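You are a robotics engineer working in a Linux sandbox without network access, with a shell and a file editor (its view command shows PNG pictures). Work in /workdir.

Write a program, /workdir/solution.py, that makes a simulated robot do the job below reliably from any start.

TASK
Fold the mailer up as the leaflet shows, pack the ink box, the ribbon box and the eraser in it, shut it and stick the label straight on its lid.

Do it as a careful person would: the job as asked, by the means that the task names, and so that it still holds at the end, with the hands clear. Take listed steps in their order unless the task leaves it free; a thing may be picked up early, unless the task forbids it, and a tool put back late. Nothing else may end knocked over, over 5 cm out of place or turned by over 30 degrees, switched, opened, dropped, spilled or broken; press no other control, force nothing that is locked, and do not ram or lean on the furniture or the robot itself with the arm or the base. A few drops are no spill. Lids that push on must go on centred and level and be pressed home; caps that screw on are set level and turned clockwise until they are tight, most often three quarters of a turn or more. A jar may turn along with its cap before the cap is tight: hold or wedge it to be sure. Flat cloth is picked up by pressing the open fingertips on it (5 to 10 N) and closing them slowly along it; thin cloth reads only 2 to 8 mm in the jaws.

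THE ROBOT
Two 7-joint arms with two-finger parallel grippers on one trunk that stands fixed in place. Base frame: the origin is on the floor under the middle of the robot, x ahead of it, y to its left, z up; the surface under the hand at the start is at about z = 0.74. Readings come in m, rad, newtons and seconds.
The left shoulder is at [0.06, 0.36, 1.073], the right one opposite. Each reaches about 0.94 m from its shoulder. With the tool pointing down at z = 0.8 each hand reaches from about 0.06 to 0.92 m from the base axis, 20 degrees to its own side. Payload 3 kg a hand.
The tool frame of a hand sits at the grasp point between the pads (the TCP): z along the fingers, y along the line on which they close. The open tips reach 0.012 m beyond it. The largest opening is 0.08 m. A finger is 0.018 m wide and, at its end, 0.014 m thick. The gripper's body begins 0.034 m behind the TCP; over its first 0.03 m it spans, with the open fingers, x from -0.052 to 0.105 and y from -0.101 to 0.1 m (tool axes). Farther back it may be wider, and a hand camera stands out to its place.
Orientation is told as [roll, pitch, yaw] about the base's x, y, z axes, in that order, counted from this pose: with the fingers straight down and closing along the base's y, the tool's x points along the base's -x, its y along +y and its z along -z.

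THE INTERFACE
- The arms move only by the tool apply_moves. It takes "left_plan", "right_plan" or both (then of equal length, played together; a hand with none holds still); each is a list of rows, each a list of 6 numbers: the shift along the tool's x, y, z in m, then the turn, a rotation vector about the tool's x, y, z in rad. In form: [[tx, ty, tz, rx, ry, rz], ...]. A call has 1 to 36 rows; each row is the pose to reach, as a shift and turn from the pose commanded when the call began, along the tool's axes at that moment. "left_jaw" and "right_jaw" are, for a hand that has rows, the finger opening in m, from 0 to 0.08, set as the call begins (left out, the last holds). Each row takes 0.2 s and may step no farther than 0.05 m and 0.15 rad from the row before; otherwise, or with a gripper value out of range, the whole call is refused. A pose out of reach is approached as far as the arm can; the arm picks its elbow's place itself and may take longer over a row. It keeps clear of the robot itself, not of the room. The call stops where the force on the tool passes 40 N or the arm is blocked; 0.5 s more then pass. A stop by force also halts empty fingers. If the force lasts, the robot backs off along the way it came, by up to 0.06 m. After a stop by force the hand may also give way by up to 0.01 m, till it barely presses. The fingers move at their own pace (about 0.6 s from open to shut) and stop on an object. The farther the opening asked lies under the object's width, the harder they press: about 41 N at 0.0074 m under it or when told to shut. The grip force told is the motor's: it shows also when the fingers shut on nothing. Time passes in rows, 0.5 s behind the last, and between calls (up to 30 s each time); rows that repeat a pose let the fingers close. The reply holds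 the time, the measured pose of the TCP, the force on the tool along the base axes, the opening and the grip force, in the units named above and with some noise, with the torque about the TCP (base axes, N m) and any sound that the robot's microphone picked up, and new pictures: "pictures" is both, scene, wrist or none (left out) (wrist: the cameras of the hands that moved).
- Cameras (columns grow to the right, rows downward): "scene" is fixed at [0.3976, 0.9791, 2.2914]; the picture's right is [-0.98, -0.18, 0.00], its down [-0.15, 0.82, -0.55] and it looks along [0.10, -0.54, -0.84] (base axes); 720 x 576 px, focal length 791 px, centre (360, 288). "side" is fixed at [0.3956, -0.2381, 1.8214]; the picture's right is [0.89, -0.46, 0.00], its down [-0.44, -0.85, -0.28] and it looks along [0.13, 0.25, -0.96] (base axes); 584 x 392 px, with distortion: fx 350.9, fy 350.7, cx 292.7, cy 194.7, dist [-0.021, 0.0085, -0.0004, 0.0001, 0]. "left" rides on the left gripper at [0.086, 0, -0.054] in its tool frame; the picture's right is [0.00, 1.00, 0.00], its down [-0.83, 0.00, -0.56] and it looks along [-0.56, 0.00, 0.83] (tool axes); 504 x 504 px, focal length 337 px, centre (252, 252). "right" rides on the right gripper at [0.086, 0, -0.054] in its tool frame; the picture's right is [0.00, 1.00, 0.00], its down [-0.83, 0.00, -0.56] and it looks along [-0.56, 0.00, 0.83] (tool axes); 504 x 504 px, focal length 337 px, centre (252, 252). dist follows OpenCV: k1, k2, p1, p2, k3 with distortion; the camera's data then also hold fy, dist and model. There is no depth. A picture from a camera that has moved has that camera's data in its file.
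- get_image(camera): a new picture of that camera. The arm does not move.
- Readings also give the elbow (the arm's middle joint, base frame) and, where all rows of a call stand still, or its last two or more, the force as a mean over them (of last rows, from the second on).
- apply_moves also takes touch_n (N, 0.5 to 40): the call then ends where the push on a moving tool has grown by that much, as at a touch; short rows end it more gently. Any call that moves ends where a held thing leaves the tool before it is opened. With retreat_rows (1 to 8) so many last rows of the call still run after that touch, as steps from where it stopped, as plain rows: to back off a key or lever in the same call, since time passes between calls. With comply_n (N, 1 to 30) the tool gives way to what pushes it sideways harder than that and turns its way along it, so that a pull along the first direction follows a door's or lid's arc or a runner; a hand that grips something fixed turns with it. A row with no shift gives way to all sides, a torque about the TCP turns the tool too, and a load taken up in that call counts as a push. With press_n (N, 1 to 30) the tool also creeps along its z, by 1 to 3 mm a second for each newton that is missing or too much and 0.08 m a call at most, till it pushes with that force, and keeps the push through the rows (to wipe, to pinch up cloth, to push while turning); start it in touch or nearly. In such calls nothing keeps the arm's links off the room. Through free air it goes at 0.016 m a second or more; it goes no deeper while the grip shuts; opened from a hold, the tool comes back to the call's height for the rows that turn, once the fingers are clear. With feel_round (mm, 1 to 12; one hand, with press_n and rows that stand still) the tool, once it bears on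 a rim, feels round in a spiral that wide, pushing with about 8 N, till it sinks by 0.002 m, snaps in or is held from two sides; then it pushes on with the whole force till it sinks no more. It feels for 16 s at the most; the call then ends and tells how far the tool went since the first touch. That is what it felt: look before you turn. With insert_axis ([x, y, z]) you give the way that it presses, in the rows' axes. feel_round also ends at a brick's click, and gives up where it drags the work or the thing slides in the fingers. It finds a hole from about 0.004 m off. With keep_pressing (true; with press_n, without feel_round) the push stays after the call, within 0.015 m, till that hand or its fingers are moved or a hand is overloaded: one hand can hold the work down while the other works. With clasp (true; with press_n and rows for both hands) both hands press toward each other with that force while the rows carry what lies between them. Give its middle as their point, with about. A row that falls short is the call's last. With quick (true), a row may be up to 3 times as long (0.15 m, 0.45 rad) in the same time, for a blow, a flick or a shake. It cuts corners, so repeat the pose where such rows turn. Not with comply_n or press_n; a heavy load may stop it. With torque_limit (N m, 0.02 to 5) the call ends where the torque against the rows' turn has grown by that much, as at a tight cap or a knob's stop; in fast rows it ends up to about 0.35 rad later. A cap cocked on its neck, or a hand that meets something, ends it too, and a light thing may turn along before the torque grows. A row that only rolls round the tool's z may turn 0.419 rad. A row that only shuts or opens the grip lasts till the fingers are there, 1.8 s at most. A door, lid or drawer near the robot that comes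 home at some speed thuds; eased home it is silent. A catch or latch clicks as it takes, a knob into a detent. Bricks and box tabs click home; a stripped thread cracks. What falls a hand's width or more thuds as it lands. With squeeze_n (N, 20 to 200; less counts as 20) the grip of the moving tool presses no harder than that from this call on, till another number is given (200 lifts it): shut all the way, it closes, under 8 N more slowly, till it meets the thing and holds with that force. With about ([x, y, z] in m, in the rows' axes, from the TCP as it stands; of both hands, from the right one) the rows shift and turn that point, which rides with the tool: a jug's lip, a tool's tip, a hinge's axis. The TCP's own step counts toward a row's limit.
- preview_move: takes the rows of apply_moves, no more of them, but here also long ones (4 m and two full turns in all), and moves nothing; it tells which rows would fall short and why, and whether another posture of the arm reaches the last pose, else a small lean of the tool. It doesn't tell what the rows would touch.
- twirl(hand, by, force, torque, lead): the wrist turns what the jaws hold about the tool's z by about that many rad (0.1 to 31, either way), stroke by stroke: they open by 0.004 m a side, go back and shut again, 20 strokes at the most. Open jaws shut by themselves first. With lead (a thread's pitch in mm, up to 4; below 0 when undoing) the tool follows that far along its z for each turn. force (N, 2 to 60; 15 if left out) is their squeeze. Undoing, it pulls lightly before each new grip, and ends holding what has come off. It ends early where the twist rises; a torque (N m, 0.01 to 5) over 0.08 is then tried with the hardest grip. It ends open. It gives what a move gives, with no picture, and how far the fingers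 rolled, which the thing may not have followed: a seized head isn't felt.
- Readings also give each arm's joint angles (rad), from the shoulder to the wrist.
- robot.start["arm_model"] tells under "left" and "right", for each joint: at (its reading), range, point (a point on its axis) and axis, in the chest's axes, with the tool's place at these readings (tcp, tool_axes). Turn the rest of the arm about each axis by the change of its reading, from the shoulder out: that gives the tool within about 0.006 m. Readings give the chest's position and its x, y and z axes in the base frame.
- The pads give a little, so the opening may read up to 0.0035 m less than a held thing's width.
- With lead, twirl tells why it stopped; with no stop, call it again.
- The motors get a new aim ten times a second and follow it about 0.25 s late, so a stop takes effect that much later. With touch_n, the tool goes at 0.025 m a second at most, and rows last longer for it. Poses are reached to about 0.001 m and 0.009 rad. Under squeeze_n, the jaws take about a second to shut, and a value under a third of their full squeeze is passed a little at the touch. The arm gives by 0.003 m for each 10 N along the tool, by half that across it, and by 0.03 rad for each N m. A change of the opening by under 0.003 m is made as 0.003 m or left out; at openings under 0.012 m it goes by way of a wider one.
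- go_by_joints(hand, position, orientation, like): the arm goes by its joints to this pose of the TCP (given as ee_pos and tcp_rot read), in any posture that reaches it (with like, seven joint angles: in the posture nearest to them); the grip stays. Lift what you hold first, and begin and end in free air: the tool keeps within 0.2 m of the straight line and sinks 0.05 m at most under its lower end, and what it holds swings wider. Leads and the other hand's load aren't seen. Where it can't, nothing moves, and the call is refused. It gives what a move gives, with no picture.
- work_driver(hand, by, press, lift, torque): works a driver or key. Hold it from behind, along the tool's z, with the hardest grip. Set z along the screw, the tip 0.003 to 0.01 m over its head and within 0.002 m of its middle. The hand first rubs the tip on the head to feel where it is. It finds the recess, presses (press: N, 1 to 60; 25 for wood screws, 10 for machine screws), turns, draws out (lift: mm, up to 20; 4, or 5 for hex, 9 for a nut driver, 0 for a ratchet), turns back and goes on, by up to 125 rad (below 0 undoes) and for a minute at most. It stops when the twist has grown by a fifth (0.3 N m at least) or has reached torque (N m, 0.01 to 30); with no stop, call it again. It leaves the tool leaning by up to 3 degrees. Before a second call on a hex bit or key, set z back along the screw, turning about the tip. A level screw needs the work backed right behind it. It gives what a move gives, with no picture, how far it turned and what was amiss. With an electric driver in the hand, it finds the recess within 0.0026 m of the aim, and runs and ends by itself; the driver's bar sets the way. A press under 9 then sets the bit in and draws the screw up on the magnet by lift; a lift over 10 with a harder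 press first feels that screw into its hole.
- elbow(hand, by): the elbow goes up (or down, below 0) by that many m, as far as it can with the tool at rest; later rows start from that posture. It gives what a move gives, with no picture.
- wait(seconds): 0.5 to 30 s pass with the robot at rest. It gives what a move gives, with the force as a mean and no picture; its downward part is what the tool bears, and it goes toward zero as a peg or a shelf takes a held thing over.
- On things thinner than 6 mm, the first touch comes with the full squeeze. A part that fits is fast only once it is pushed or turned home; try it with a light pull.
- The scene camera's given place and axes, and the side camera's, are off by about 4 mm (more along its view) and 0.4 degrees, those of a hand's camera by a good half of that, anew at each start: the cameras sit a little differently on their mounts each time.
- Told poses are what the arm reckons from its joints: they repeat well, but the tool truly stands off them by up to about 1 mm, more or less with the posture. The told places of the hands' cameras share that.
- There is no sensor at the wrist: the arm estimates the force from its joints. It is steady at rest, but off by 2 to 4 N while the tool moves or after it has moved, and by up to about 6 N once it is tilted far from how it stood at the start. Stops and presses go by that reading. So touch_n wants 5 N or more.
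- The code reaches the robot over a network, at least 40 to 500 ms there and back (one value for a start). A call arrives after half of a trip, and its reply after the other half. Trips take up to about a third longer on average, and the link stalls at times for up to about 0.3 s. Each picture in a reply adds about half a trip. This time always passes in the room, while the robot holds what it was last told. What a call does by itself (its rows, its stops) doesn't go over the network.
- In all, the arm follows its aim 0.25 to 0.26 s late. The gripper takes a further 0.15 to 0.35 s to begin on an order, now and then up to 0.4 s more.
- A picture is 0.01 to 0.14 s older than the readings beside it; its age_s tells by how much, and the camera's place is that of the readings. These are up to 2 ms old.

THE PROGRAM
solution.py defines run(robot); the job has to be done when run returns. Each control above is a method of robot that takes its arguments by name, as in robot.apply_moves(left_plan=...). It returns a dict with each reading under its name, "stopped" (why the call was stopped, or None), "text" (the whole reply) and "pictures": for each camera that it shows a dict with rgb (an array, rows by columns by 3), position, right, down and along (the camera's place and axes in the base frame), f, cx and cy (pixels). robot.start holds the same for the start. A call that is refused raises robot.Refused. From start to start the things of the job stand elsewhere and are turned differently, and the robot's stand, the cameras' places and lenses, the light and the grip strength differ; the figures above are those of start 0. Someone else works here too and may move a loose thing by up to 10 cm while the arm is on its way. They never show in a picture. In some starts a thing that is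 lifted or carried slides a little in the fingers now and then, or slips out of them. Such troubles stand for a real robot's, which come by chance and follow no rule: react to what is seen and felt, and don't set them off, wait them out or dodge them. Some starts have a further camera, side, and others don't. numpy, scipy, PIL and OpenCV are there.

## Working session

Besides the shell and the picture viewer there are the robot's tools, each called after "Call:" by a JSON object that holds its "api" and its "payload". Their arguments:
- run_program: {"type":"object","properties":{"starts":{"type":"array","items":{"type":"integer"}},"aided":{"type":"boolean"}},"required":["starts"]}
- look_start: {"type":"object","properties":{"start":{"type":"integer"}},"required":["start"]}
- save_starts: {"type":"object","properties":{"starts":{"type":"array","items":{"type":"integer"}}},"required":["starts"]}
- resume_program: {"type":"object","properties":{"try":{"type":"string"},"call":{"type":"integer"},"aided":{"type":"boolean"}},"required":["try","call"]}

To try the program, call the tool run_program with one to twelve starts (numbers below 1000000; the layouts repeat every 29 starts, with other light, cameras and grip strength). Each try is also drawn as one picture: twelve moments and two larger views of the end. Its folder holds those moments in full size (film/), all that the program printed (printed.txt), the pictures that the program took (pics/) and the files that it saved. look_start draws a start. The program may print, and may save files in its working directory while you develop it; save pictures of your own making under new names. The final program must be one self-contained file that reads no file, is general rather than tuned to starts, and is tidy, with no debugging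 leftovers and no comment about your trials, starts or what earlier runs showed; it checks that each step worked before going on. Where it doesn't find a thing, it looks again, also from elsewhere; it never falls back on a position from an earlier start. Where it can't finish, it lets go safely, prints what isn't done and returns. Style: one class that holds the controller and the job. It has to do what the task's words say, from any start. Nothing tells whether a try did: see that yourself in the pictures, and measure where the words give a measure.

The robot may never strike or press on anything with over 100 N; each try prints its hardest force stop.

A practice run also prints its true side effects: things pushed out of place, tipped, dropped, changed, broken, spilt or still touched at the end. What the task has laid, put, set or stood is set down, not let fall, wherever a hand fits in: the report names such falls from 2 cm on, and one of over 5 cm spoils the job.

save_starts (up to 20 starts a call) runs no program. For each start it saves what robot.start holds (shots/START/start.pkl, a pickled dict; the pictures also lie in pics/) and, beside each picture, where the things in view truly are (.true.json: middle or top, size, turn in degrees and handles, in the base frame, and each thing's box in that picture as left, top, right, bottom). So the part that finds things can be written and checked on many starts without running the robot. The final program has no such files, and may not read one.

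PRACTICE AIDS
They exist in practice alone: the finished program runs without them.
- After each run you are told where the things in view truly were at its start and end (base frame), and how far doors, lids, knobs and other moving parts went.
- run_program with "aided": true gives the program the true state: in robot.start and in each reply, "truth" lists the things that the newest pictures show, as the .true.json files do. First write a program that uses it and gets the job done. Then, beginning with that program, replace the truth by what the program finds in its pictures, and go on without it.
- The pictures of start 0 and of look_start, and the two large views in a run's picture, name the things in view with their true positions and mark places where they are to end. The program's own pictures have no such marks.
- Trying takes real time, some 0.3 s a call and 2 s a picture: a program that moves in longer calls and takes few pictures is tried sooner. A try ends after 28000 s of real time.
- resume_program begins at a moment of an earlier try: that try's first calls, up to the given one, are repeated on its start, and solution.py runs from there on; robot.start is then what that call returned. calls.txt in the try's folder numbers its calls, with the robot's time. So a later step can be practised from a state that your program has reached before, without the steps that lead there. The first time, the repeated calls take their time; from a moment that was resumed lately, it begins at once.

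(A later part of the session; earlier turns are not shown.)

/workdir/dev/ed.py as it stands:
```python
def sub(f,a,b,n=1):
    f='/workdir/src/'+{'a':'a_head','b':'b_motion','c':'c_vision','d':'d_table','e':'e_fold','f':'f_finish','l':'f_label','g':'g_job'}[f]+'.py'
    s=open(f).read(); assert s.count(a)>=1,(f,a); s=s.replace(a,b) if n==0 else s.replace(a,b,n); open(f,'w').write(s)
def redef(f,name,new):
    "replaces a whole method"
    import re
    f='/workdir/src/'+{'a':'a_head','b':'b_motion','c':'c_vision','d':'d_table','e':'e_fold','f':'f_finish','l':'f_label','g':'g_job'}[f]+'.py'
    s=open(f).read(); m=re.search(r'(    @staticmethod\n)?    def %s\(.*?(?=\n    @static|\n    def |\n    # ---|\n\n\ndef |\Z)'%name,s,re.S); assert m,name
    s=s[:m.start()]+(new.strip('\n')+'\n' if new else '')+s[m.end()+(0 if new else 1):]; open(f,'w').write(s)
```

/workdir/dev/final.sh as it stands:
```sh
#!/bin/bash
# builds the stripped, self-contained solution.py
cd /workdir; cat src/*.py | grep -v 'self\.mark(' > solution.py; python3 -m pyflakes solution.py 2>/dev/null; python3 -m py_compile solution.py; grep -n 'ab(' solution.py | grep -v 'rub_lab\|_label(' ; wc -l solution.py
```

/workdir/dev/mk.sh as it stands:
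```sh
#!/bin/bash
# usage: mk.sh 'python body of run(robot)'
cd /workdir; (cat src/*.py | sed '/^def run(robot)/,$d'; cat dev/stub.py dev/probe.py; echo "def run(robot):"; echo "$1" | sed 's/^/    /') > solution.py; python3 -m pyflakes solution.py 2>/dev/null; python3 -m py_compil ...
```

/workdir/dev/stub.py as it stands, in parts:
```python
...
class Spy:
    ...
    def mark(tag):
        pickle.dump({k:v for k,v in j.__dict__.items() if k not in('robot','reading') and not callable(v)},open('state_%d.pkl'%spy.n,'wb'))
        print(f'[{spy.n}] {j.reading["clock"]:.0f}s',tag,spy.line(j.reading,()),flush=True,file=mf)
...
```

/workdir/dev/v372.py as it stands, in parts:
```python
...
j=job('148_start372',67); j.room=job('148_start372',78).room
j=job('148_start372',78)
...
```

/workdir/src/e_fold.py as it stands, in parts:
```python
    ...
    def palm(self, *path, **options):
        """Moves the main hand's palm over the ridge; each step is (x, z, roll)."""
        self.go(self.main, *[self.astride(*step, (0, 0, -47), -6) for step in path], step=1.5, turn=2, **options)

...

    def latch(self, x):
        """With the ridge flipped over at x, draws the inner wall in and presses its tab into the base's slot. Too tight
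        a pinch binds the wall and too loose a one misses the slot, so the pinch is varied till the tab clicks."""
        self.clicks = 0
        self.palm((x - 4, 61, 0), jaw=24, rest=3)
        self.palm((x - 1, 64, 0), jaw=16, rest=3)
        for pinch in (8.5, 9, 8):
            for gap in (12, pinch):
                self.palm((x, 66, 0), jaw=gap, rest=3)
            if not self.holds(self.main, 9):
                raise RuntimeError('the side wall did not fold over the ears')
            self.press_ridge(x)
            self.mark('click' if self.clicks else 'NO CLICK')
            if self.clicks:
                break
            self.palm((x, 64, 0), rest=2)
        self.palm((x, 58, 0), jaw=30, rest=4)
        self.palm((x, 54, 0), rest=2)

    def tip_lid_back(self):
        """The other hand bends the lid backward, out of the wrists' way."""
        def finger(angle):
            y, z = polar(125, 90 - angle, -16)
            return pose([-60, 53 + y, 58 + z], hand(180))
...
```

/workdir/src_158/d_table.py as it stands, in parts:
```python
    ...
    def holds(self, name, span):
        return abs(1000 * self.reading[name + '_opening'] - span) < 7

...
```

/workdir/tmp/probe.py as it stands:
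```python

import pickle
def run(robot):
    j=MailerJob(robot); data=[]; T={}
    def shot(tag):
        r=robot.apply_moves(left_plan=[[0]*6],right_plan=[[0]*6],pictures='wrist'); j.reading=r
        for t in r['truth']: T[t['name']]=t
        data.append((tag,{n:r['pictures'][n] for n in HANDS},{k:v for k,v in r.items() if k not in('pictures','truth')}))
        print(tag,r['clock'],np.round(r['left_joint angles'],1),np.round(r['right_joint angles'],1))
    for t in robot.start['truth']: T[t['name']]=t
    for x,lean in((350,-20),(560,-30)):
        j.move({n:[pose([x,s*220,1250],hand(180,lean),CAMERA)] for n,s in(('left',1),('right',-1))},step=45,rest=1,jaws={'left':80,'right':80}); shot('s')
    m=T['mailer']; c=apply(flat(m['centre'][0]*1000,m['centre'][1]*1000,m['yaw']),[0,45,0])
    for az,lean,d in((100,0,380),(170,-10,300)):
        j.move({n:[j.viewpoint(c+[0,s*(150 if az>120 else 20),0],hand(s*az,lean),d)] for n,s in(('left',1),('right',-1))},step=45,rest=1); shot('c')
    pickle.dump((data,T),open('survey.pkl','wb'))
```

```bash
cd /workdir; for d in runs/163_*; do echo == $d; grep 'latch\|press_ridge' $d/log.txt | grep 'palm' | python3 -c "
import sys,re
o=''
for l in sys.stdin:
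    m=re.search(r' ([RL])\(([-\d.]+),([-\d.]+),([-\d.]+)\) F\(([-\d]+),([-\d]+),([-\d]+)\) o([\d.]+)g(\d+)',l)
    if float(m[8])<11: o+=f' {m[1]}:z{m[4]}/F{m[7]}/o{m[8]}g{m[9]}'+(' CLICK\n' if 'click' in l else '')+(' STOP' if 'STOP' in l else '')
print(o,end='')"; grep -i click $d/marks.txt | cut -c1-30 | tr '\n' ';'; echo; done
```

```text
== runs/163_start362
 R:z19.2/F-1/o10.5g1 R:z19.1/F-1/o9.1g34 R:z18.6/F11/o9.1g34 R:z18.6/F19/o9.1g34 R:z16.3/F17/o9.8g8 CLICK
 R:z22.4/F8/o2.4g41 L:z19.0/F1/o9.5g4 L:z16.8/F10/o9.5g5 L:z15.9/F16/o9.5g5 CLICK
[303] 648s click  M(-20,-1,2 y;[358] 772s click  M(-1,-1,1 y0;
== runs/163_start380
 R:z19.2/F2/o9.4g10 R:z18.4/F11/o9.4g10 R:z17.5/F16/o9.4g10 R:z17.2/F19/o9.4g10 R:z16.5/F23/o9.7g12 R:z16.0/F25/o9.7g11 CLICK
 R:z23.1/F11/o2.9g28 L:z19.2/F-1/o9.0g17 L:z19.1/F14/o9.0g17 L:z18.4/F20/o9.4g17 L:z17.3/F21/o9.4g16 L:z16.7/F24/o9.4g17 L:z16.4/F28/o9.4g17 CLICK
[287] 601s click  M(-21,-3,2 y;[345] 728s click  M(-0,2,1 y0 ;
== runs/163_start384
 R:z18.7/F0/o10.9g1 R:z19.6/F-0/o9.2g14 R:z18.2/F13/o9.2g13 R:z16.9/F19/o9.5g14 R:z16.1/F22/o9.5g15 R:z22.7/F13/o2.5g42 L:z18.4/F-1/o9.2g14 L:z18.2/F14/o9.2g14 L:z17.0/F21/o9.2g14 L:z16.3/F26/o9.5g14 CLICK
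[297] 674s click  M(-20,-4,3 y;[353] 805s click  M(-1,-1,1 y0;
== runs/163_start387
 R:z18.8/F-1/o9.5g5 R:z17.5/F10/o9.5g6 R:z16.9/F15/o9.9g6 R:z16.5/F18/o9.9g6 CLICK
 L:z20.2/F-2/o9.2g4 L:z17.1/F5/o9.2g4 L:z16.1/F10/o9.5g4 L:z15.5/F16/o9.5g4 CLICK
[279] 583s click  M(-19,-2,2 y;[333] 700s click  M(0,2,1 y-0 ;
== runs/163_start390
 R:z19.2/F2/o9.8g7 R:z17.9/F15/o9.7g7 R:z16.7/F17/o10.0g8 R:z22.3/F11/o2.6g32 L:z19.0/F-3/o9.3g5 L:z17.0/F9/o9.3g5 L:z15.8/F14/o9.5g6 CLICK
[293] 684s click  M(-20,-4,2 y;[348] 816s click  M(1,1,1 y0 t;
== runs/163_start391
 R:z19.0/F-0/o10.5g1 R:z18.8/F0/o9.7g8 R:z17.7/F10/o9.7g7 R:z17.2/F16/o9.7g8 R:z16.5/F18/o9.9g8 R:z22.8/F10/o2.6g33 L:z19.3/F0/o9.4g5 L:z17.4/F11/o9.4g6 L:z16.2/F17/o9.5g5 CLICK
[303] 671s click  M(-20,-3,2 y;[357] 796s click  M(0,2,1 y-0 ;
== runs/163_start393
 R:z18.2/F1/o9.9g5 R:z17.0/F11/o9.9g6 R:z16.3/F17/o9.9g6 CLICK
 R:z23.4/F12/o2.7g43 L:z19.4/F1/o9.1g7 L:z18.1/F13/o9.1g6 L:z17.0/F19/o9.5g7 CLICK
[271] 608s click  M(-18,-3,2 y;[358] 808s click  M(0,1,1 y0 t;
== runs/163_start398
 R:z19.1/F-1/o9.6g5 R:z17.4/F10/o9.6g6 R:z16.2/F14/o9.6g11 CLICK
 R:z23.1/F10/o2.6g38 L:z19.2/F-1/o9.0g24 L:z19.1/F15/o9.0g24 L:z19.0/F23/o9.0g24 L:z18.7/F27/o9.0g24 L:z17.8/F29/o9.3g25 L:z14.9/F28/o9.6g9 CLICK
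[285] 655s click  M(-19,-2,2 y;[343] 789s click  M(1,1,1 y0 t;
```

```bash
cd /workdir; for s in 384 393; do echo == $s; grep -n -B3 -A3 'passed its limit' runs/163_start$s/log.txt | sed -E 's/ q[-0-9.,]+//g; s/ (tuck|Rw|Lw)=[-0-9]+//g' | cut -c1-230; done
```

```text
== 384
265-[264] 597s fold_side.fold_inner R(122.2,-0.4,14.4) F(3,-1,3) o4.5g0 M(-3,3,1 y0 t0) front=90 Lbe=82 Lfe=76 Rbe=79 Rfe=80 Ri=155 Rr=14
266-[265] 599s fold_side.fold_inner R(182.7,0.0,78.9) F(-0,-1,0) o4.8g0 M(-3,3,2 y0 t0) front=90 Lbe=82 Lfe=76 Rbe=79 Rfe=76 Ri=82 Ro=1 Rr=1
267-[266] 602s fold_side.lift_outer R(160.5,-14.9,21.7) F(-0,-0,0) o39.8g0 M(-3,3,2 y0 t0) front=90 Lbe=82 Lfe=76 Rbe=79 Rfe=76 Ri=82 Ro=1 Rr=1
268:[267] 603s fold_side.lift_outer R(156.3,-15.7,21.0) F(-1,-1,1) o2.5g41 M(-2,3,2 y0 t0) front=89 Lbe=82 Lfe=76 Rbe=79 Rfe=76 Ri=87 Ro=1 Rr=2 STOP stopped in row 4 (left hand): the force on the tool passed its limit at 40 N (the
269-[268] 605s fold_side.lift_outer L(-64.3,-49.4,24.1) F(4,2,13) o2.5g41 M(-2,3,2 y0 t0) front=90 Lbe=82 Lfe=76 Rbe=79 Rfe=76 Ri=87 Ro=1 Rr=2
270-[269] 607s fold_side.lift_outer R(156.1,-15.1,22.0) F(-2,-2,0) o2.5g41 M(-2,3,2 y0 t0) front=90 Lbe=82 Lfe=76 Rbe=79 Rfe=76 Ri=86 Ro=2 Rr=2
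271-[270] 611s fold_side.lift_outer R(103.8,-15.2,82.8) F(2,-2,-2) o2.5g41 M(-1,4,3 y0 t1) front=89 Lbe=82 Lfe=76 Lo=1 Rbe=81 Rfe=88 Ri=30 Ro=75 Rr=-2
== 393
317-[316] 712s fold_side.push_outer L(-72.6,-15.2,66.4) F(-1,-0,2) o56.2g0 M(1,2,2 y0 t0) front=90 Lbe=90 Lfe=90 Li=76 Lo=90 Lr=2 Rfe=89 Ri=91 Ro=90 Rr=88
318-[317] 714s fold_side.push_outer L(-74.7,-15.1,64.6) F(-0,-1,1) o50.5g1 M(1,2,2 y0 t0) front=90 Lbe=90 Lfe=90 Li=76 Lo=90 Lr=2 Rfe=89 Ri=91 Ro=90 Rr=88
319-[318] 718s fold_side.push_outer L(-73.5,-15.9,29.9) F(-2,-2,3) o50.9g25 M(1,2,1 y0 t0) front=90 Lbe=88 Lfe=89 Li=122 Lo=79 Lr=-1 Rfe=89 Ri=91 Ro=90 Rr=88
320:[319] 722s fold_side.palm L(-73.6,-15.6,29.3) F(-0,-1,3) o47.9g11 M(2,3,2 y0 t0) front=90 Lbe=89 Lfe=89 Li=124 Lo=81 Lr=-1 Rfe=89 Ri=91 Ro=90 Rr=88 STOP stopped in row 20 (left hand): the force on the tool passed its limit at 
321-[320] 724s fold_side.palm R(65.3,-48.9,22.9) F(4,4,13) o2.7g43 M(1,3,1 y0 t0) front=90 Lbe=89 Lfe=89 Li=124 Lo=81 Lr=-1 Rfe=89 Ri=91 Ro=90 Rr=88
322:[321] 728s fold_side.palm L(-78.0,-17.6,21.8) F(1,-1,6) o45.2g0 M(-3,2,2 y0 t0) front=90 Lbe=89 Lfe=89 Li=126 Lo=85 Lr=6 Rfe=89 Ri=91 Ro=90 Rr=88 STOP stopped in row 18 (left hand): the force on the tool passed its limit at 40
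323-[322] 730s recover.let_go R(62.3,-49.4,23.0) F(-0,0,1) o22.4g0 M(-3,2,1 y0 t0) front=90 Lbe=89 Lfe=89 Li=126 Lo=85 Lr=6 Rfe=89 Ri=91 Ro=90 Rr=88
324-[323] 732s let_go.glide R(69.5,-49.9,92.4) F(1,-1,0) o22.4g0 M(-3,2,2 y0 t0) front=90 Lbe=89 Lfe=89 Li=125 Lo=85 Lr=6 Rfe=89 Ri=91 Ro=90 Rr=88
325-[324] 734s recover.let_go L(-78.1,-17.8,21.8) F(0,-0,2) o65.4g0 M(-1,3,1 y1 t0) front=90 Lbe=87 Lfe=88 Li=104 Lo=68 Lr=4 Rfe=89 Ri=91 Ro=90 Rr=88
```

```bash
cd /workdir; cat > dev/e1.py <<'E'
from ed import *
redef('e','latch','''
    def latch(self, x):
        """With the ridge flipped over at x, draws the inner wall in and presses its tab into the base's slot. Too tight
        a pinch binds the wall and too loose a one misses the slot, so the pinch is adjusted till the tab clicks."""
        self.clicks, pinch = 0, 8.5
        self.palm((x - 4, 61, 0), jaw=24, rest=3)
        self.palm((x - 1, 64, 0), jaw=16, rest=3)
        for attempt in range(5):
            for gap in (12.5, pinch):
                self.palm((x, 66, 0), jaw=gap, rest=3)
            if not self.holds(self.main, 9):
                raise RuntimeError('the side wall did not fold over the ears')
            tight = self.reading[self.main + '_grasp_force'] > 12
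            pinch = np.clip(pinch + (0.5 if tight else -0.5), 8, 9.5)
            if attempt > 1 or not tight:
                self.press_ridge(x)
                self.mark('click' if self.clicks else 'NO CLICK')
                if self.clicks:
                    break
                self.palm((x, 64, 0), rest=2)
        self.palm((x, 58, 0), jaw=30, rest=4)
        self.palm((x, 54, 0), rest=2)
''')
sub('e',"pinch = np.clip(pinch + (0.5 if tight else -0.5), 8, 9.5)","pinch = min(pinch + 0.5, 9.5) if tight else max(pinch - 0.5, 8)")
E
cd dev; python3 e1.py; cd ..; cat >> dev/probe.py <<'E'
def misser(j):
    pr=j.press_ridge; done=set()
    def press_ridge(x):
        if j.main not in done:
            done.add(j.main); j.palm((x,66,0),jaw=16,rest=3)
        pr(x)
    j.press_ridge=press_ridge
E
cat > dev/lat.sh <<'E'
for d in /workdir/runs/$1_*; do echo == $d; grep 'latch\|press_ridge' $d/log.txt | grep 'palm' | python3 -c "
import sys,re
o=''
for l in sys.stdin:
    m=re.search(r' ([RL])\(([-\d.]+),([-\d.]+),([-\d.]+)\) F\(([-\d]+),([-\d]+),([-\d]+)\) o([\d.]+)g(\d+)',l)
    if 5<float(m[8])<${2:-11} or 'limit' in l: o+=f' {m[1]}:z{m[4]}/F{m[7]}/o{m[8]}g{m[9]}'+(' CLICK\n' if 'click' in l else '')+(' LIMIT' if 'limit' in l else '')
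print(o,end='')"; grep -i click $d/marks.txt | cut -c1-22 | tr '\n' ';'; echo; done
E
chmod +x dev/lat.sh; dev/mk.sh 'dev(robot,[misser]+ALL[:4])'
```

```text
(no output)
```

Call:
{"api": "run_program", "payload": {"starts": [384,398,380], "aided": true}}

```text
start 384: the program ran to its end; ended at 897 s after 398 calls; force stops 1, the hardest at 40 N; side effects: none; picture: runs/164_start384/film.png
truly, at the start (base frame, m): mailer middle [0.363, 0.064, 0.741], turned -100.0 degrees; ink box middle [0.329, 0.321, 0.749], turned 30.0 degrees; mailer inside top [0.366, 0.064, 0.743], turned -100.0 degrees; ribbon box middle [0.566, 0.289, 0.748], turned -138.0 degrees; eraser middle [0.325, -0.27, 0.748], turned 105.0 degrees; label middle [0.449, -0.319, 0.799], turned -118.0 degrees; mailer left inner wall middle [0.395, 0.246, 0.741], turned to -0.0 degrees (shut 90.0, open 0.0); mailer left wall top middle [0.389, 0.216, 0.741], turned to -0.0 degrees (shut 90.0, open 0.0); mailer left back ear middle [0.46, 0.161, 0.741], turned to 0.0 degrees (shut 90.0, open 0.0); mailer left outer wall middle [0.384, 0.185, 0.741], turned to -0.0 degrees (shut 90.0, open 0.0); leaflet middle [0.835, -0.104, 0.873], turned -77.0 degrees; mailer left lid wing middle [0.537, 0.138, 0.741], turned to 0.0 degrees (shut 90.0, open 0.0); label feeder middle [0.482, -0.337, 0.775], turned -118.0 degrees; mailer left front ear middle [0.305, 0.189, 0.741], turned to -0.0 degrees (shut 90.0, open 0.0); mailer right lid wing middle [0.501, -0.064, 0.741], turned to 0.0 degrees (shut 90.0, open 0.0); mailer back wall middle [0.441, 0.05, 0.741], turned to -0.0 degrees (shut 90.0, open 0.0)
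truly, at the end (base frame, m): mailer middle [0.384, 0.04, 0.741], turned -88.0 degrees; ink box middle [0.43, 0.37, 0.749], turned 30.0 degrees; mailer inside top [0.388, 0.04, 0.743], turned -88.0 degrees; ribbon box middle [0.566, 0.289, 0.748], turned -138.0 degrees; eraser middle [0.56, -0.23, 0.748], turned 105.0 degrees; label middle [0.449, -0.319, 0.799], turned -118.0 degrees; mailer right lid wing middle [0.464, -0.061, 0.843], turned to -0.2 degrees (shut 90.0, open 0.0); mailer left lid wing middle [0.458, 0.144, 0.843], turned to 0.0 degrees (shut 90.0, open 0.0); mailer tuck flap middle [0.497, 0.043, 0.908], turned to -1.3 degrees (shut 90.0, open 0.0); mailer right wall top middle [0.387, -0.051, 0.799], turned to 89.1 degrees (shut 90.0, open 0.0); mailer left wall top middle [0.382, 0.13, 0.798], turned to 91.0 degrees (shut 90.0, open 0.0); mailer lid middle [0.46, 0.042, 0.842], turned to -27.9 degrees (shut 90.0, open 0.0); mailer right back ear middle [0.416, -0.05, 0.769], turned to 89.4 degrees (shut 90.0, open 0.0); mailer left back ear middle [0.411, 0.131, 0.769], turned to 89.4 degrees (shut 90.0, open 0.0); mailer right outer wall middle [0.387, -0.054, 0.77], turned to 89.5 degrees (shut 90.0, open 0.0); mailer left outer wall middle [0.381, 0.133, 0.77], turned to 89.5 degrees (shut 90.0, open 0.0)
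truly, parts that move: mailer left inner wall turns from 90 (shut) to 0 (open) degrees: -0 at the start, -0 to 154.6 on the way, 88.3 at the end; mailer left wall top turns from 90 (shut) to 0 (open) degrees: -0 at the start, -1.6 to 91.1 on the way, 91 at the end; mailer left back ear turns from 90 (shut) to 0 (open) degrees: 0 at the start, -1.1 to 148.9 on the way, 89.4 at the end; mailer left outer wall turns from 90 (shut) to 0 (open) degrees: -0 at the start, -0 to 90.5 on the way, 89.5 at the end; mailer left lid wing turns from 90 (shut) to 0 (open) degrees: 0 at the start, 0 to 0 on the way, 0 at the end; mailer left front ear turns from 90 (shut) to 0 (open) degrees: -0 at the start, -50 to 147.4 on the way, 89.4 at the end; mailer right lid wing turns from 90 (shut) to 0 (open) degrees: 0 at the start, -0.2 to 0 on the way, -0.2 at the end; mailer back wall turns from 90 (shut) to 0 (open) degrees: -0 at the start, -0 to 89.9 on the way, 89.2 at the end

start 398: the program ran to its end; ended at 872 s after 386 calls; force stops 0; side effects: none; picture: runs/164_start398/film.png
truly, at the start (base frame, m): mailer middle [0.463, -0.05, 0.741], turned -19.0 degrees; ink box middle [0.431, 0.293, 0.749], turned -175.0 degrees; mailer inside top [0.465, -0.046, 0.743], turned -19.0 degrees; ribbon box middle [0.598, 0.248, 0.748], turned -90.0 degrees; eraser middle [0.61, -0.281, 0.748], turned -3.0 degrees; label middle [0.481, -0.416, 0.799], turned -74.0 degrees; label feeder middle [0.517, -0.406, 0.775], turned -74.0 degrees; mailer tuck flap middle [0.538, 0.171, 0.741], turned to -0.0 degrees (shut 90.0, open 0.0); mailer lid middle [0.514, 0.1, 0.741], turned to -0.0 degrees (shut 90.0, open 0.0); mailer left lid wing middle [0.417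, 0.133, 0.741], turned to 0.0 degrees (shut 90.0, open 0.0); mailer right front ear middle [0.545, -0.16, 0.741], turned to -0.0 degrees (shut 90.0, open 0.0); mailer back wall middle [0.489, 0.026, 0.741], turned to -0.0 degrees (shut 90.0, open 0.0); mailer right lid wing middle [0.612, 0.068, 0.741], turned to 0.0 degrees (shut 90.0, open 0.0); mailer left back ear middle [0.382, 0.06, 0.741], turned to 0.0 degrees (shut 90.0, open 0.0); mailer right back ear middle [0.595, -0.012, 0.741], turned to 0.0 degrees (shut 90.0, open 0.0); mailer right inner wall middle [0.638, -0.109, 0.741], turned to -0.0 degrees (shut 90.0, open 0.0)
truly, at the end (base frame, m): mailer middle [0.452, 0.041, 0.741], turned -88.0 degrees; ink box middle [0.429, 0.359, 0.749], turned -176.0 degrees; mailer inside top [0.455, 0.041, 0.743], turned -88.0 degrees; ribbon box middle [0.62, 0.28, 0.748], turned -90.0 degrees; eraser middle [0.61, -0.281, 0.748], turned -3.0 degrees; label middle [0.481, -0.416, 0.799], turned -74.0 degrees; mailer left lid wing middle [0.524, 0.146, 0.842], turned to -0.2 degrees (shut 90.0, open 0.0); mailer right lid wing middle [0.533, -0.059, 0.842], turned to -1.1 degrees (shut 90.0, open 0.0); mailer tuck flap middle [0.566, 0.045, 0.907], turned to -1.3 degrees (shut 90.0, open 0.0); mailer left wall top middle [0.448, 0.131, 0.799], turned to 88.6 degrees (shut 90.0, open 0.0); mailer right wall top middle [0.455, -0.05, 0.799], turned to 88.8 degrees (shut 90.0, open 0.0); mailer lid middle [0.528, 0.044, 0.842], turned to -28.7 degrees (shut 90.0, open 0.0); mailer left back ear middle [0.477, 0.132, 0.769], turned to 89.4 degrees (shut 90.0, open 0.0); mailer left outer wall middle [0.448, 0.134, 0.77], turned to 89.5 degrees (shut 90.0, open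 0.0); mailer right back ear middle [0.485, -0.048, 0.769], turned to 89.4 degrees (shut 90.0, open 0.0); mailer right outer wall middle [0.455, -0.053, 0.77], turned to 89.5 degrees (shut 90.0, open 0.0)
truly, parts that move: mailer tuck flap turns from 90 (shut) to 0 (open) degrees: -0 at the start, -2.9 to 9.1 on the way, -1.3 at the end; mailer lid turns from 90 (shut) to 0 (open) degrees: -0 at the start, -60 to 43.6 on the way, -28.7 at the end; mailer left lid wing turns from 90 (shut) to 0 (open) degrees: 0 at the start, -0.3 to 0 on the way, -0.2 at the end; mailer right front ear turns from 90 (shut) to 0 (open) degrees: -0 at the start, -35.2 to 148.7 on the way, 89.4 at the end; mailer back wall turns from 90 (shut) to 0 (open) degrees: -0 at the start, -0 to 89.2 on the way, 89.2 at the end; mailer right lid wing turns from 90 (shut) to 0 (open) degrees: 0 at the start, -1.3 to 0.1 on the way, -1.1 at the end; mailer left back ear turns from 90 (shut) to 0 (open) degrees: 0 at the start, 0 to 145.9 on the way, 89.4 at the end; mailer right back ear turns from 90 (shut) to 0 (open) degrees: 0 at the start, 0 to 144.3 on the way, 89.4 at the end

start 380: the program ran to its end; ended at 825 s after 401 calls; force stops 1, the hardest at 40 N; side effects: none; picture: runs/164_start380/film.png
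truly, at the start (base frame, m): mailer middle [0.555, 0.04, 0.741], turned -76.0 degrees; ink box middle [0.466, 0.297, 0.749], turned -122.0 degrees; mailer inside top [0.558, 0.041, 0.743], turned -76.0 degrees; ribbon box middle [0.593, 0.362, 0.748], turned 146.0 degrees; eraser middle [0.466, -0.362, 0.748], turned -115.0 degrees; label middle [0.744, -0.151, 0.799], turned -110.0 degrees; mailer left inner wall middle [0.511, 0.219, 0.741], turned to -0.0 degrees (shut 90.0, open 0.0); mailer left wall top middle [0.518, 0.189, 0.741], turned to -0.0 degrees (shut 90.0, open 0.0); mailer right inner wall middle [0.598, -0.14, 0.741], turned to -0.0 degrees (shut 90.0, open 0.0); mailer right wall top middle [0.591, -0.11, 0.741], turned to -0.0 degrees (shut 90.0, open 0.0); mailer left outer wall middle [0.526, 0.158, 0.741], turned to -0.0 degrees (shut 90.0, open 0.0); mailer right outer wall middle [0.584, -0.079, 0.741], turned to -0.0 degrees (shut 90.0, open 0.0); mailer left front ear middle [0.452, 0.13, 0.741], turned to -0.0 degrees (shut 90.0, open 0.0); mailer right front ear middle [0.505, -0.088, 0.741], turned to -0.0 degrees (shut 90.0, open 0.0); mailer right back ear middle [0.658, -0.051, 0.741], turned to 0.0 degrees (shut 90.0, open 0.0); mailer left back ear middle [0.604, 0.168, 0.741], turned to 0.0 degrees (shut 90.0, open 0.0)
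truly, at the end (base frame, m): mailer middle [0.545, 0.173, 0.741], turned -90.0 degrees; ink box middle [0.461, 0.491, 0.749], turned -122.0 degrees; mailer inside top [0.549, 0.173, 0.743], turned -90.0 degrees; ribbon box middle [0.65, 0.431, 0.748], turned 141.0 degrees; eraser middle [0.466, -0.362, 0.748], turned -115.0 degrees; label middle [0.744, -0.151, 0.799], turned -110.0 degrees; mailer left lid wing middle [0.62, 0.277, 0.843], turned to 0.0 degrees (shut 90.0, open 0.0); mailer right lid wing middle [0.622, 0.071, 0.843], turned to -0.3 degrees (shut 90.0, open 0.0); mailer tuck flap middle [0.657, 0.174, 0.908], turned to -1.3 degrees (shut 90.0, open 0.0); mailer left wall top middle [0.544, 0.264, 0.799], turned to 89.5 degrees (shut 90.0, open 0.0); mailer right wall top middle [0.546, 0.083, 0.799], turned to 87.7 degrees (shut 90.0, open 0.0); mailer lid middle [0.621, 0.174, 0.843], turned to -27.5 degrees (shut 90.0, open 0.0); mailer left back ear middle [0.574, 0.264, 0.769], turned to 89.4 degrees (shut 90.0, open 0.0); mailer right back ear middle [0.575, 0.083, 0.769], turned to 89.4 degrees (shut 90.0, open 0.0); mailer left outer wall middle [0.544, 0.267, 0.77], turned to 89.5 degrees (shut 90.0, open 0.0); mailer right outer wall middle [0.546, 0.08, 0.77], turned to 89.5 degrees (shut 90.0, open 0.0)
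truly, parts that move: mailer left inner wall turns from 90 (shut) to 0 (open) degrees: -0 at the start, -0 to 154.4 on the way, 89.8 at the end; mailer left wall top turns from 90 (shut) to 0 (open) degrees: -0 at the start, -0.5 to 90.1 on the way, 89.5 at the end; mailer right inner wall turns from 90 (shut) to 0 (open) degrees: -0 at the start, -0.1 to 154.4 on the way, 91.6 at the end; mailer right wall top turns from 90 (shut) to 0 (open) degrees: -0 at the start, -0.6 to 89.4 on the way, 87.7 at the end; mailer left outer wall turns from 90 (shut) to 0 (open) degrees: -0 at the start, -0 to 90.5 on the way, 89.5 at the end; mailer right outer wall turns from 90 (shut) to 0 (open) degrees: -0 at the start, -0 to 90.4 on the way, 89.5 at the end; mailer left front ear turns from 90 (shut) to 0 (open) degrees: -0 at the start, -39.2 to 148.4 on the way, 89.4 at the end; mailer right front ear turns from 90 (shut) to 0 (open) degrees: -0 at the start, -39.2 to 147.8 on the way, 89.4 at the end
```

```bash
cd /workdir; dev/lat.sh 164 18
```

```text
== /workdir/runs/164_start380
 R:z17.4/F3/o16.6g0 R:z17.6/F4/o16.6g0 R:z19.4/F2/o13.0g1 R:z19.2/F2/o9.4g10 R:z19.3/F2/o15.1g0 R:z17.0/F8/o15.8g2 R:z16.8/F12/o15.8g2 R:z16.4/F16/o15.8g3 R:z16.2/F21/o16.2g3 R:z16.4/F3/o15.5g1 R:z16.3/F25/o16.2g3 R:z16.2/F29/o16.2g3 R:z17.1/F2/o15.8g2 R:z17.1/F1/o15.8g1 R:z19.1/F0/o11.2g2 R:z19.0/F0/o10.1g13 R:z19.0/F0/o11.5g1 R:z19.5/F1/o10.4g10 R:z18.2/F10/o10.4g10 R:z17.3/F14/o10.1g9 R:z16.5/F18/o10.1g9 R:z16.1/F21/o10.1g9 CLICK
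 L:z17.9/F3/o16.6g0 L:z18.0/F2/o16.6g1 L:z19.0/F-1/o12.6g1 L:z19.2/F-0/o9.0g17 L:z19.4/F-1/o12.2g1 L:z19.4/F-0/o9.4g2 L:z19.5/F-0/o16.6g1 L:z17.4/F10/o16.2g0 L:z17.2/F17/o16.2g0 L:z16.8/F22/o16.2g0 L:z16.7/F27/o16.2g0 L:z16.6/F30/o16.2g0 L:z17.4/F1/o16.6g0 L:z19.1/F-0/o12.6g0 L:z19.3/F-0/o9.4g16 L:z19.2/F15/o9.0g16 L:z18.2/F20/o9.4g17 L:z17.4/F22/o9.4g16 L:z16.6/F26/o9.4g17 CLICK
[309] 636s NO CLICK  M;[322] 660s click  M(-2;[383] 791s NO CLICK  M;[390] 804s click  M(-1;
== /workdir/runs/164_start384
 R:z17.6/F1/o16.2g0 R:z19.1/F-0/o10.9g1 R:z19.1/F-0/o9.5g16 R:z19.0/F-1/o12.6g1 R:z19.5/F-1/o9.8g5 R:z19.5/F-0/o9.5g4 R:z19.4/F-0/o15.7g1 R:z17.0/F8/o16.2g3 R:z16.5/F16/o16.5g3 R:z16.4/F21/o16.5g4 R:z16.3/F27/o16.5g3 R:z16.1/F32/o16.8g5 R:z17.2/F2/o16.2g3 R:z19.4/F-0/o10.6g2 R:z19.3/F0/o10.9g1 R:z19.1/F1/o9.8g16 R:z17.9/F15/o9.8g15 R:z17.5/F20/o9.5g14 R:z16.4/F24/o9.5g14 R:z16.0/F27/o9.8g15 CLICK
 L:z17.6/F-2/o13.4g3 L:z17.9/F2/o16.5g0 L:z18.8/F-1/o12.6g1 L:z18.9/F0/o9.0g16 L:z19.1/F-0/o12.3g2 L:z19.0/F-1/o9.2g9 L:z19.0/F-1/o16.2g0 L:z17.2/F10/o16.2g0 L:z16.9/F19/o16.2g0 L:z16.9/F25/o16.2g0 L:z16.8/F30/o16.2g0 L:z17.7/F0/o16.2g0 L:z18.7/F-1/o12.3g0 L:z18.6/F0/o9.0g18 L:z18.6/F18/o9.0g17 L:z17.5/F23/o9.2g18 L:z16.7/F26/o9.2g18 L:z16.4/F30/o9.2g18 CLICK
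[306] 696s NO CLICK  M;[317] 717s click  M(-2;[378] 856s NO CLICK  M;[385] 870s click  M(-1;
== /workdir/runs/164_start398
 R:z17.8/F3/o15.7g0 R:z17.7/F-1/o16.0g1 R:z18.6/F-1/o11.8g0 R:z18.7/F-1/o9.9g16 R:z18.8/F-0/o12.2g0 R:z19.4/F-0/o9.9g9 R:z19.4/F-0/o16.3g1 R:z17.2/F9/o16.3g0 R:z16.9/F18/o16.3g0 R:z16.8/F22/o16.3g0 R:z16.8/F27/o16.3g0 R:z16.7/F31/o16.3g0 R:z17.5/F1/o16.0g2 R:z18.5/F-2/o11.2g4 R:z19.1/F-1/o10.6g16 R:z17.8/F10/o10.2g16 R:z17.7/F16/o9.9g11 R:z17.3/F22/o9.9g11 R:z16.1/F26/o10.2g12 CLICK
 L:z17.7/F0/o17.3g1 L:z17.8/F2/o17.3g0 L:z19.0/F-1/o12.2g1 L:z18.9/F-0/o9.3g4 L:z19.3/F-0/o16.3g1 L:z17.1/F9/o16.3g0 L:z16.9/F17/o16.3g0 L:z16.7/F22/o16.3g0 L:z16.4/F27/o16.3g0 L:z16.3/F32/o16.3g0 L:z17.2/F2/o16.6g1 L:z18.6/F-1/o12.5g1 L:z18.7/F0/o9.0g22 L:z18.8/F-0/o12.5g2 L:z18.8/F-0/o9.3g4 L:z17.3/F12/o9.6g5 L:z16.2/F18/o9.6g7 CLICK
[295] 673s NO CLICK  M;[305] 694s click  M(-2;[366] 832s NO CLICK  M;[373] 846s click  M(-1;
```

```bash
cd /workdir; dev/final.sh; awk 'length>120' solution.py; cp solution.py dev/final_165.py; rm -rf src_158; cp -r src src_165
```

```text
1789 solution.py
```

Call:
{"api": "run_program", "payload": {"starts": [419,422,427,400,402,403,404,405,406,407,408,409]}}

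```text
start 419: the program ran to its end; ended at 1355 s after 563 calls; force stops 0; side effects: none; picture: runs/165_start419/film.png
truly, at the start (base frame, m): mailer middle [0.443, 0.005, 0.741], turned -114.0 degrees; ink box middle [0.408, 0.339, 0.749], turned -128.0 degrees; mailer inside top [0.447, 0.003, 0.743], turned -114.0 degrees; ribbon box middle [0.634, 0.24, 0.748], turned 126.0 degrees; eraser middle [0.56, -0.211, 0.748], turned 24.0 degrees; label middle [0.553, -0.317, 0.799], turned -121.0 degrees; mailer right back ear middle [0.469, -0.13, 0.741], turned to 0.0 degrees (shut 90.0, open 0.0); mailer right lid wing middle [0.547, -0.154, 0.741], turned to 0.0 degrees (shut 90.0, open 0.0); mailer right inner wall middle [0.368, -0.164, 0.741], turned to -0.0 degrees (shut 90.0, open 0.0); mailer right wall top middle [0.381, -0.136, 0.741], turned to -0.0 degrees (shut 90.0, open 0.0); mailer right outer wall middle [0.394, -0.107, 0.741], turned to -0.0 degrees (shut 90.0, open 0.0); label feeder middle [0.585, -0.336, 0.775], turned -121.0 degrees; mailer back wall middle [0.516, -0.028, 0.741], turned to -0.0 degrees (shut 90.0, open 0.0); mailer lid middle [0.588, -0.06, 0.741], turned to -0.0 degrees (shut 90.0, open 0.0); mailer right front ear middle [0.326, -0.066, 0.741], turned to -0.0 degrees (shut 90.0, open 0.0); mailer tuck flap middle [0.656, -0.09, 0.741], turned to -0.0 degrees (shut 90.0, open 0.0)
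truly, at the end (base frame, m): mailer middle [0.445, 0.064, 0.741], turned -85.0 degrees; ink box middle [0.446, 0.104, 0.752], turned -175.0 degrees; mailer inside top [0.449, 0.064, 0.743], turned -85.0 degrees; ribbon box middle [0.451, 0.021, 0.751], turned -176.0 degrees; label middle [0.448, 0.043, 0.798], turned -85.0 degrees; label feeder middle [0.586, -0.336, 0.775], turned -121.0 degrees; mailer left wall top middle [0.438, 0.154, 0.799], turned to 88.1 degrees (shut 90.0, open 0.0); mailer left outer wall middle [0.437, 0.157, 0.77], turned to 89.5 degrees (shut 90.0, open 0.0); mailer left back ear middle [0.466, 0.156, 0.768], turned to 89.4 degrees (shut 90.0, open 0.0); mailer left inner wall middle [0.438, 0.15, 0.771], turned to 91.2 degrees (shut 90.0, open 0.0); mailer left lid wing middle [0.44, 0.141, 0.776], turned to 103.2 degrees (shut 90.0, open 0.0); mailer left front ear middle [0.408, 0.151, 0.769], turned to 89.4 degrees (shut 90.0, open 0.0); mailer right wall top middle [0.453, -0.026, 0.799], turned to 87.2 degrees (shut 90.0, open 0.0)
truly, parts that move: mailer right back ear turns from 90 (shut) to 0 (open) degrees: 0 at the start, -0.6 to 144.3 on the way, 89.4 at the end; mailer right lid wing turns from 90 (shut) to 0 (open) degrees: 0 at the start, -0.8 to 172 on the way, 94 at the end; mailer right inner wall turns from 90 (shut) to 0 (open) degrees: -0 at the start, -0.1 to 154.5 on the way, 92.1 at the end; mailer right wall top turns from 90 (shut) to 0 (open) degrees: -0 at the start, -1.4 to 90.1 on the way, 87.2 at the end; mailer right outer wall turns from 90 (shut) to 0 (open) degrees: -0 at the start, -0.1 to 90.5 on the way, 89.5 at the end; mailer back wall turns from 90 (shut) to 0 (open) degrees: -0 at the start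, -0 to 91.3 on the way, 91.2 at the end; mailer lid turns from 90 (shut) to 0 (open) degrees: -0 at the start, -58.1 to 91.5 on the way, 91.5 at the end; mailer right front ear turns from 90 (shut) to 0 (open) degrees: -0 at the start, -34.5 to 147.6 on the way, 89.4 at the end
done

start 422: the program ran to its end; ended at 1147 s after 560 calls; force stops 0; side effects: none; picture: runs/165_start422/film.png
truly, at the start (base frame, m): mailer middle [0.454, -0.014, 0.741], turned -85.0 degrees; ink box middle [0.584, 0.256, 0.749], turned -146.0 degrees; mailer inside top [0.458, -0.014, 0.743], turned -85.0 degrees; ribbon box middle [0.611, 0.391, 0.748], turned 67.0 degrees; eraser middle [0.57, -0.343, 0.748], turned -16.0 degrees; label middle [0.652, -0.262, 0.799], turned -79.0 degrees; label feeder middle [0.689, -0.254, 0.775], turned -79.0 degrees; mailer right inner wall middle [0.469, -0.198, 0.741], turned to -0.0 degrees (shut 90.0, open 0.0); mailer right wall top middle [0.467, -0.168, 0.741], turned to -0.0 degrees (shut 90.0, open 0.0); mailer right back ear middle [0.542, -0.12, 0.741], turned to 0.0 degrees (shut 90.0, open 0.0); mailer right outer wall middle [0.464, -0.136, 0.741], turned to -0.0 degrees (shut 90.0, open 0.0); mailer left back ear middle [0.523, 0.104, 0.741], turned to 0.0 degrees (shut 90.0, open 0.0); mailer left inner wall middle [0.439, 0.17, 0.741], turned to -0.0 degrees (shut 90.0, open 0.0); mailer left wall top middle [0.441, 0.139, 0.741], turned to -0.0 degrees (shut 90.0, open 0.0); mailer right lid wing middle [0.621, -0.103, 0.741], turned to 0.0 degrees (shut 90.0, open 0.0); mailer left lid wing middle [0.604, 0.101, 0.741], turned to 0.0 degrees (shut 90.0, open 0.0)
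truly, at the end (base frame, m): mailer middle [0.494, 0.077, 0.741], turned -84.0 degrees; ink box middle [0.495, 0.118, 0.752], turned 6.0 degrees; mailer inside top [0.498, 0.078, 0.743], turned -84.0 degrees; ribbon box middle [0.5, 0.037, 0.751], turned -175.0 degrees; eraser middle [0.5, 0.075, 0.751], turned 6.0 degrees; label middle [0.497, 0.056, 0.798], turned -85.0 degrees; label feeder middle [0.689, -0.254, 0.775], turned -79.0 degrees; mailer left wall top middle [0.485, 0.167, 0.799], turned to 87.5 degrees (shut 90.0, open 0.0); mailer left outer wall middle [0.485, 0.171, 0.77], turned to 89.5 degrees (shut 90.0, open 0.0); mailer left back ear middle [0.514, 0.17, 0.768], turned to 89.4 degrees (shut 90.0, open 0.0); mailer left inner wall middle [0.486, 0.163, 0.771], turned to 91.8 degrees (shut 90.0, open 0.0); mailer left front ear middle [0.456, 0.164, 0.769], turned to 89.4 degrees (shut 90.0, open 0.0); mailer left lid wing middle [0.487, 0.154, 0.776], turned to 103.2 degrees (shut 90.0, open 0.0); mailer right wall top middle [0.502, -0.012, 0.799], turned to 86.7 degrees (shut 90.0, open 0.0)
truly, parts that move: mailer right inner wall turns from 90 (shut) to 0 (open) degrees: -0 at the start, -0.1 to 154.5 on the way, 92.5 at the end; mailer right wall top turns from 90 (shut) to 0 (open) degrees: -0 at the start, -0.6 to 89.8 on the way, 86.7 at the end; mailer right back ear turns from 90 (shut) to 0 (open) degrees: 0 at the start, -1.4 to 148.3 on the way, 89.4 at the end; mailer right outer wall turns from 90 (shut) to 0 (open) degrees: -0 at the start, -0.2 to 90.4 on the way, 89.5 at the end; mailer left back ear turns from 90 (shut) to 0 (open) degrees: 0 at the start, -1.4 to 150.1 on the way, 89.4 at the end; mailer left inner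 wall turns from 90 (shut) to 0 (open) degrees: -0 at the start, -0 to 154.5 on the way, 91.8 at the end; mailer left wall top turns from 90 (shut) to 0 (open) degrees: -0 at the start, -1.6 to 89.8 on the way, 87.5 at the end; mailer right lid wing turns from 90 (shut) to 0 (open) degrees: 0 at the start, -0.4 to 172 on the way, 93.1 at the end
done

start 427: the program ran to its end; ended at 1308 s after 592 calls; force stops 1, the hardest at 40 N; side effects: none; picture: runs/165_start427/film.png
truly, at the start (base frame, m): mailer middle [0.463, -0.05, 0.741], turned -19.0 degrees; ink box middle [0.431, 0.293, 0.749], turned -175.0 degrees; mailer inside top [0.465, -0.046, 0.743], turned -19.0 degrees; ribbon box middle [0.598, 0.248, 0.748], turned -90.0 degrees; eraser middle [0.61, -0.281, 0.748], turned -3.0 degrees; label middle [0.481, -0.416, 0.799], turned -74.0 degrees; mailer tuck flap middle [0.538, 0.171, 0.741], turned to -0.0 degrees (shut 90.0, open 0.0); label feeder middle [0.517, -0.406, 0.775], turned -74.0 degrees; mailer lid middle [0.514, 0.1, 0.741], turned to -0.0 degrees (shut 90.0, open 0.0); mailer right front ear middle [0.545, -0.16, 0.741], turned to -0.0 degrees (shut 90.0, open 0.0); mailer left lid wing middle [0.417, 0.133, 0.741], turned to 0.0 degrees (shut 90.0, open 0.0); mailer right lid wing middle [0.612, 0.068, 0.741], turned to 0.0 degrees (shut 90.0, open 0.0); mailer right inner wall middle [0.638, -0.109, 0.741], turned to -0.0 degrees (shut 90.0, open 0.0); mailer right wall top middle [0.609, -0.099, 0.741], turned to -0.0 degrees (shut 90.0, open 0.0); mailer back wall middle [0.489, 0.026, 0.741], turned to -0.0 degrees (shut 90.0, open 0.0); mailer right outer wall middle [0.579, -0.089, 0.741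], turned to -0.0 degrees (shut 90.0, open 0.0)
truly, at the end (base frame, m): mailer middle [0.47, 0.037, 0.741], turned -86.0 degrees; ink box middle [0.471, 0.079, 0.752], turned -175.0 degrees; mailer inside top [0.474, 0.037, 0.743], turned -86.0 degrees; ribbon box middle [0.476, -0.005, 0.751], turned 4.0 degrees; eraser middle [0.479, 0.034, 0.751], turned -175.0 degrees; label middle [0.474, 0.017, 0.798], turned -86.0 degrees; label feeder middle [0.517, -0.406, 0.775], turned -74.0 degrees; mailer left wall top middle [0.463, 0.127, 0.799], turned to 87.2 degrees (shut 90.0, open 0.0); mailer left outer wall middle [0.463, 0.13, 0.77], turned to 89.5 degrees (shut 90.0, open 0.0); mailer left back ear middle [0.492, 0.129, 0.768], turned to 89.4 degrees (shut 90.0, open 0.0); mailer left inner wall middle [0.463, 0.123, 0.771], turned to 92.0 degrees (shut 90.0, open 0.0); mailer left front ear middle [0.434, 0.125, 0.769], turned to 89.4 degrees (shut 90.0, open 0.0); mailer left lid wing middle [0.465, 0.114, 0.776], turned to 103.2 degrees (shut 90.0, open 0.0); mailer right wall top middle [0.477, -0.053, 0.799], turned to 86.8 degrees (shut 90.0, open 0.0); mailer right outer wall middle [0.477, -0.056, 0.77], turned to 89.5 degrees (shut 90.0, open 0.0); mailer right front ear middle [0.448, -0.055, 0.769], turned to 89.4 degrees (shut 90.0, open 0.0)
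truly, parts that move: mailer tuck flap turns from 90 (shut) to 0 (open) degrees: -0 at the start, -2.5 to 112.6 on the way, 88 at the end; mailer lid turns from 90 (shut) to 0 (open) degrees: -0 at the start, -57.4 to 91.5 on the way, 91.5 at the end; mailer right front ear turns from 90 (shut) to 0 (open) degrees: -0 at the start, -31.2 to 144.2 on the way, 89.4 at the end; mailer left lid wing turns from 90 (shut) to 0 (open) degrees: 0 at the start, 0 to 172 on the way, 103.2 at the end; mailer right lid wing turns from 90 (shut) to 0 (open) degrees: 0 at the start, -0.3 to 172 on the way, 91.4 at the end; mailer right inner wall turns from 90 (shut) to 0 (open) degrees: -0 at the start, -0.1 to 154.5 on the way, 92.5 at the end; mailer right wall top turns from 90 (shut) to 0 (open) degrees: -0 at the start, -1.6 to 90.4 on the way, 86.8 at the end; mailer back wall turns from 90 (shut) to 0 (open) degrees: -0 at the start, -0 to 91.3 on the way, 91.2 at the end
done

start 400: the program ran to its end; ended at 1326 s after 586 calls; force stops 0; side effects: none; picture: runs/165_start400/film.png
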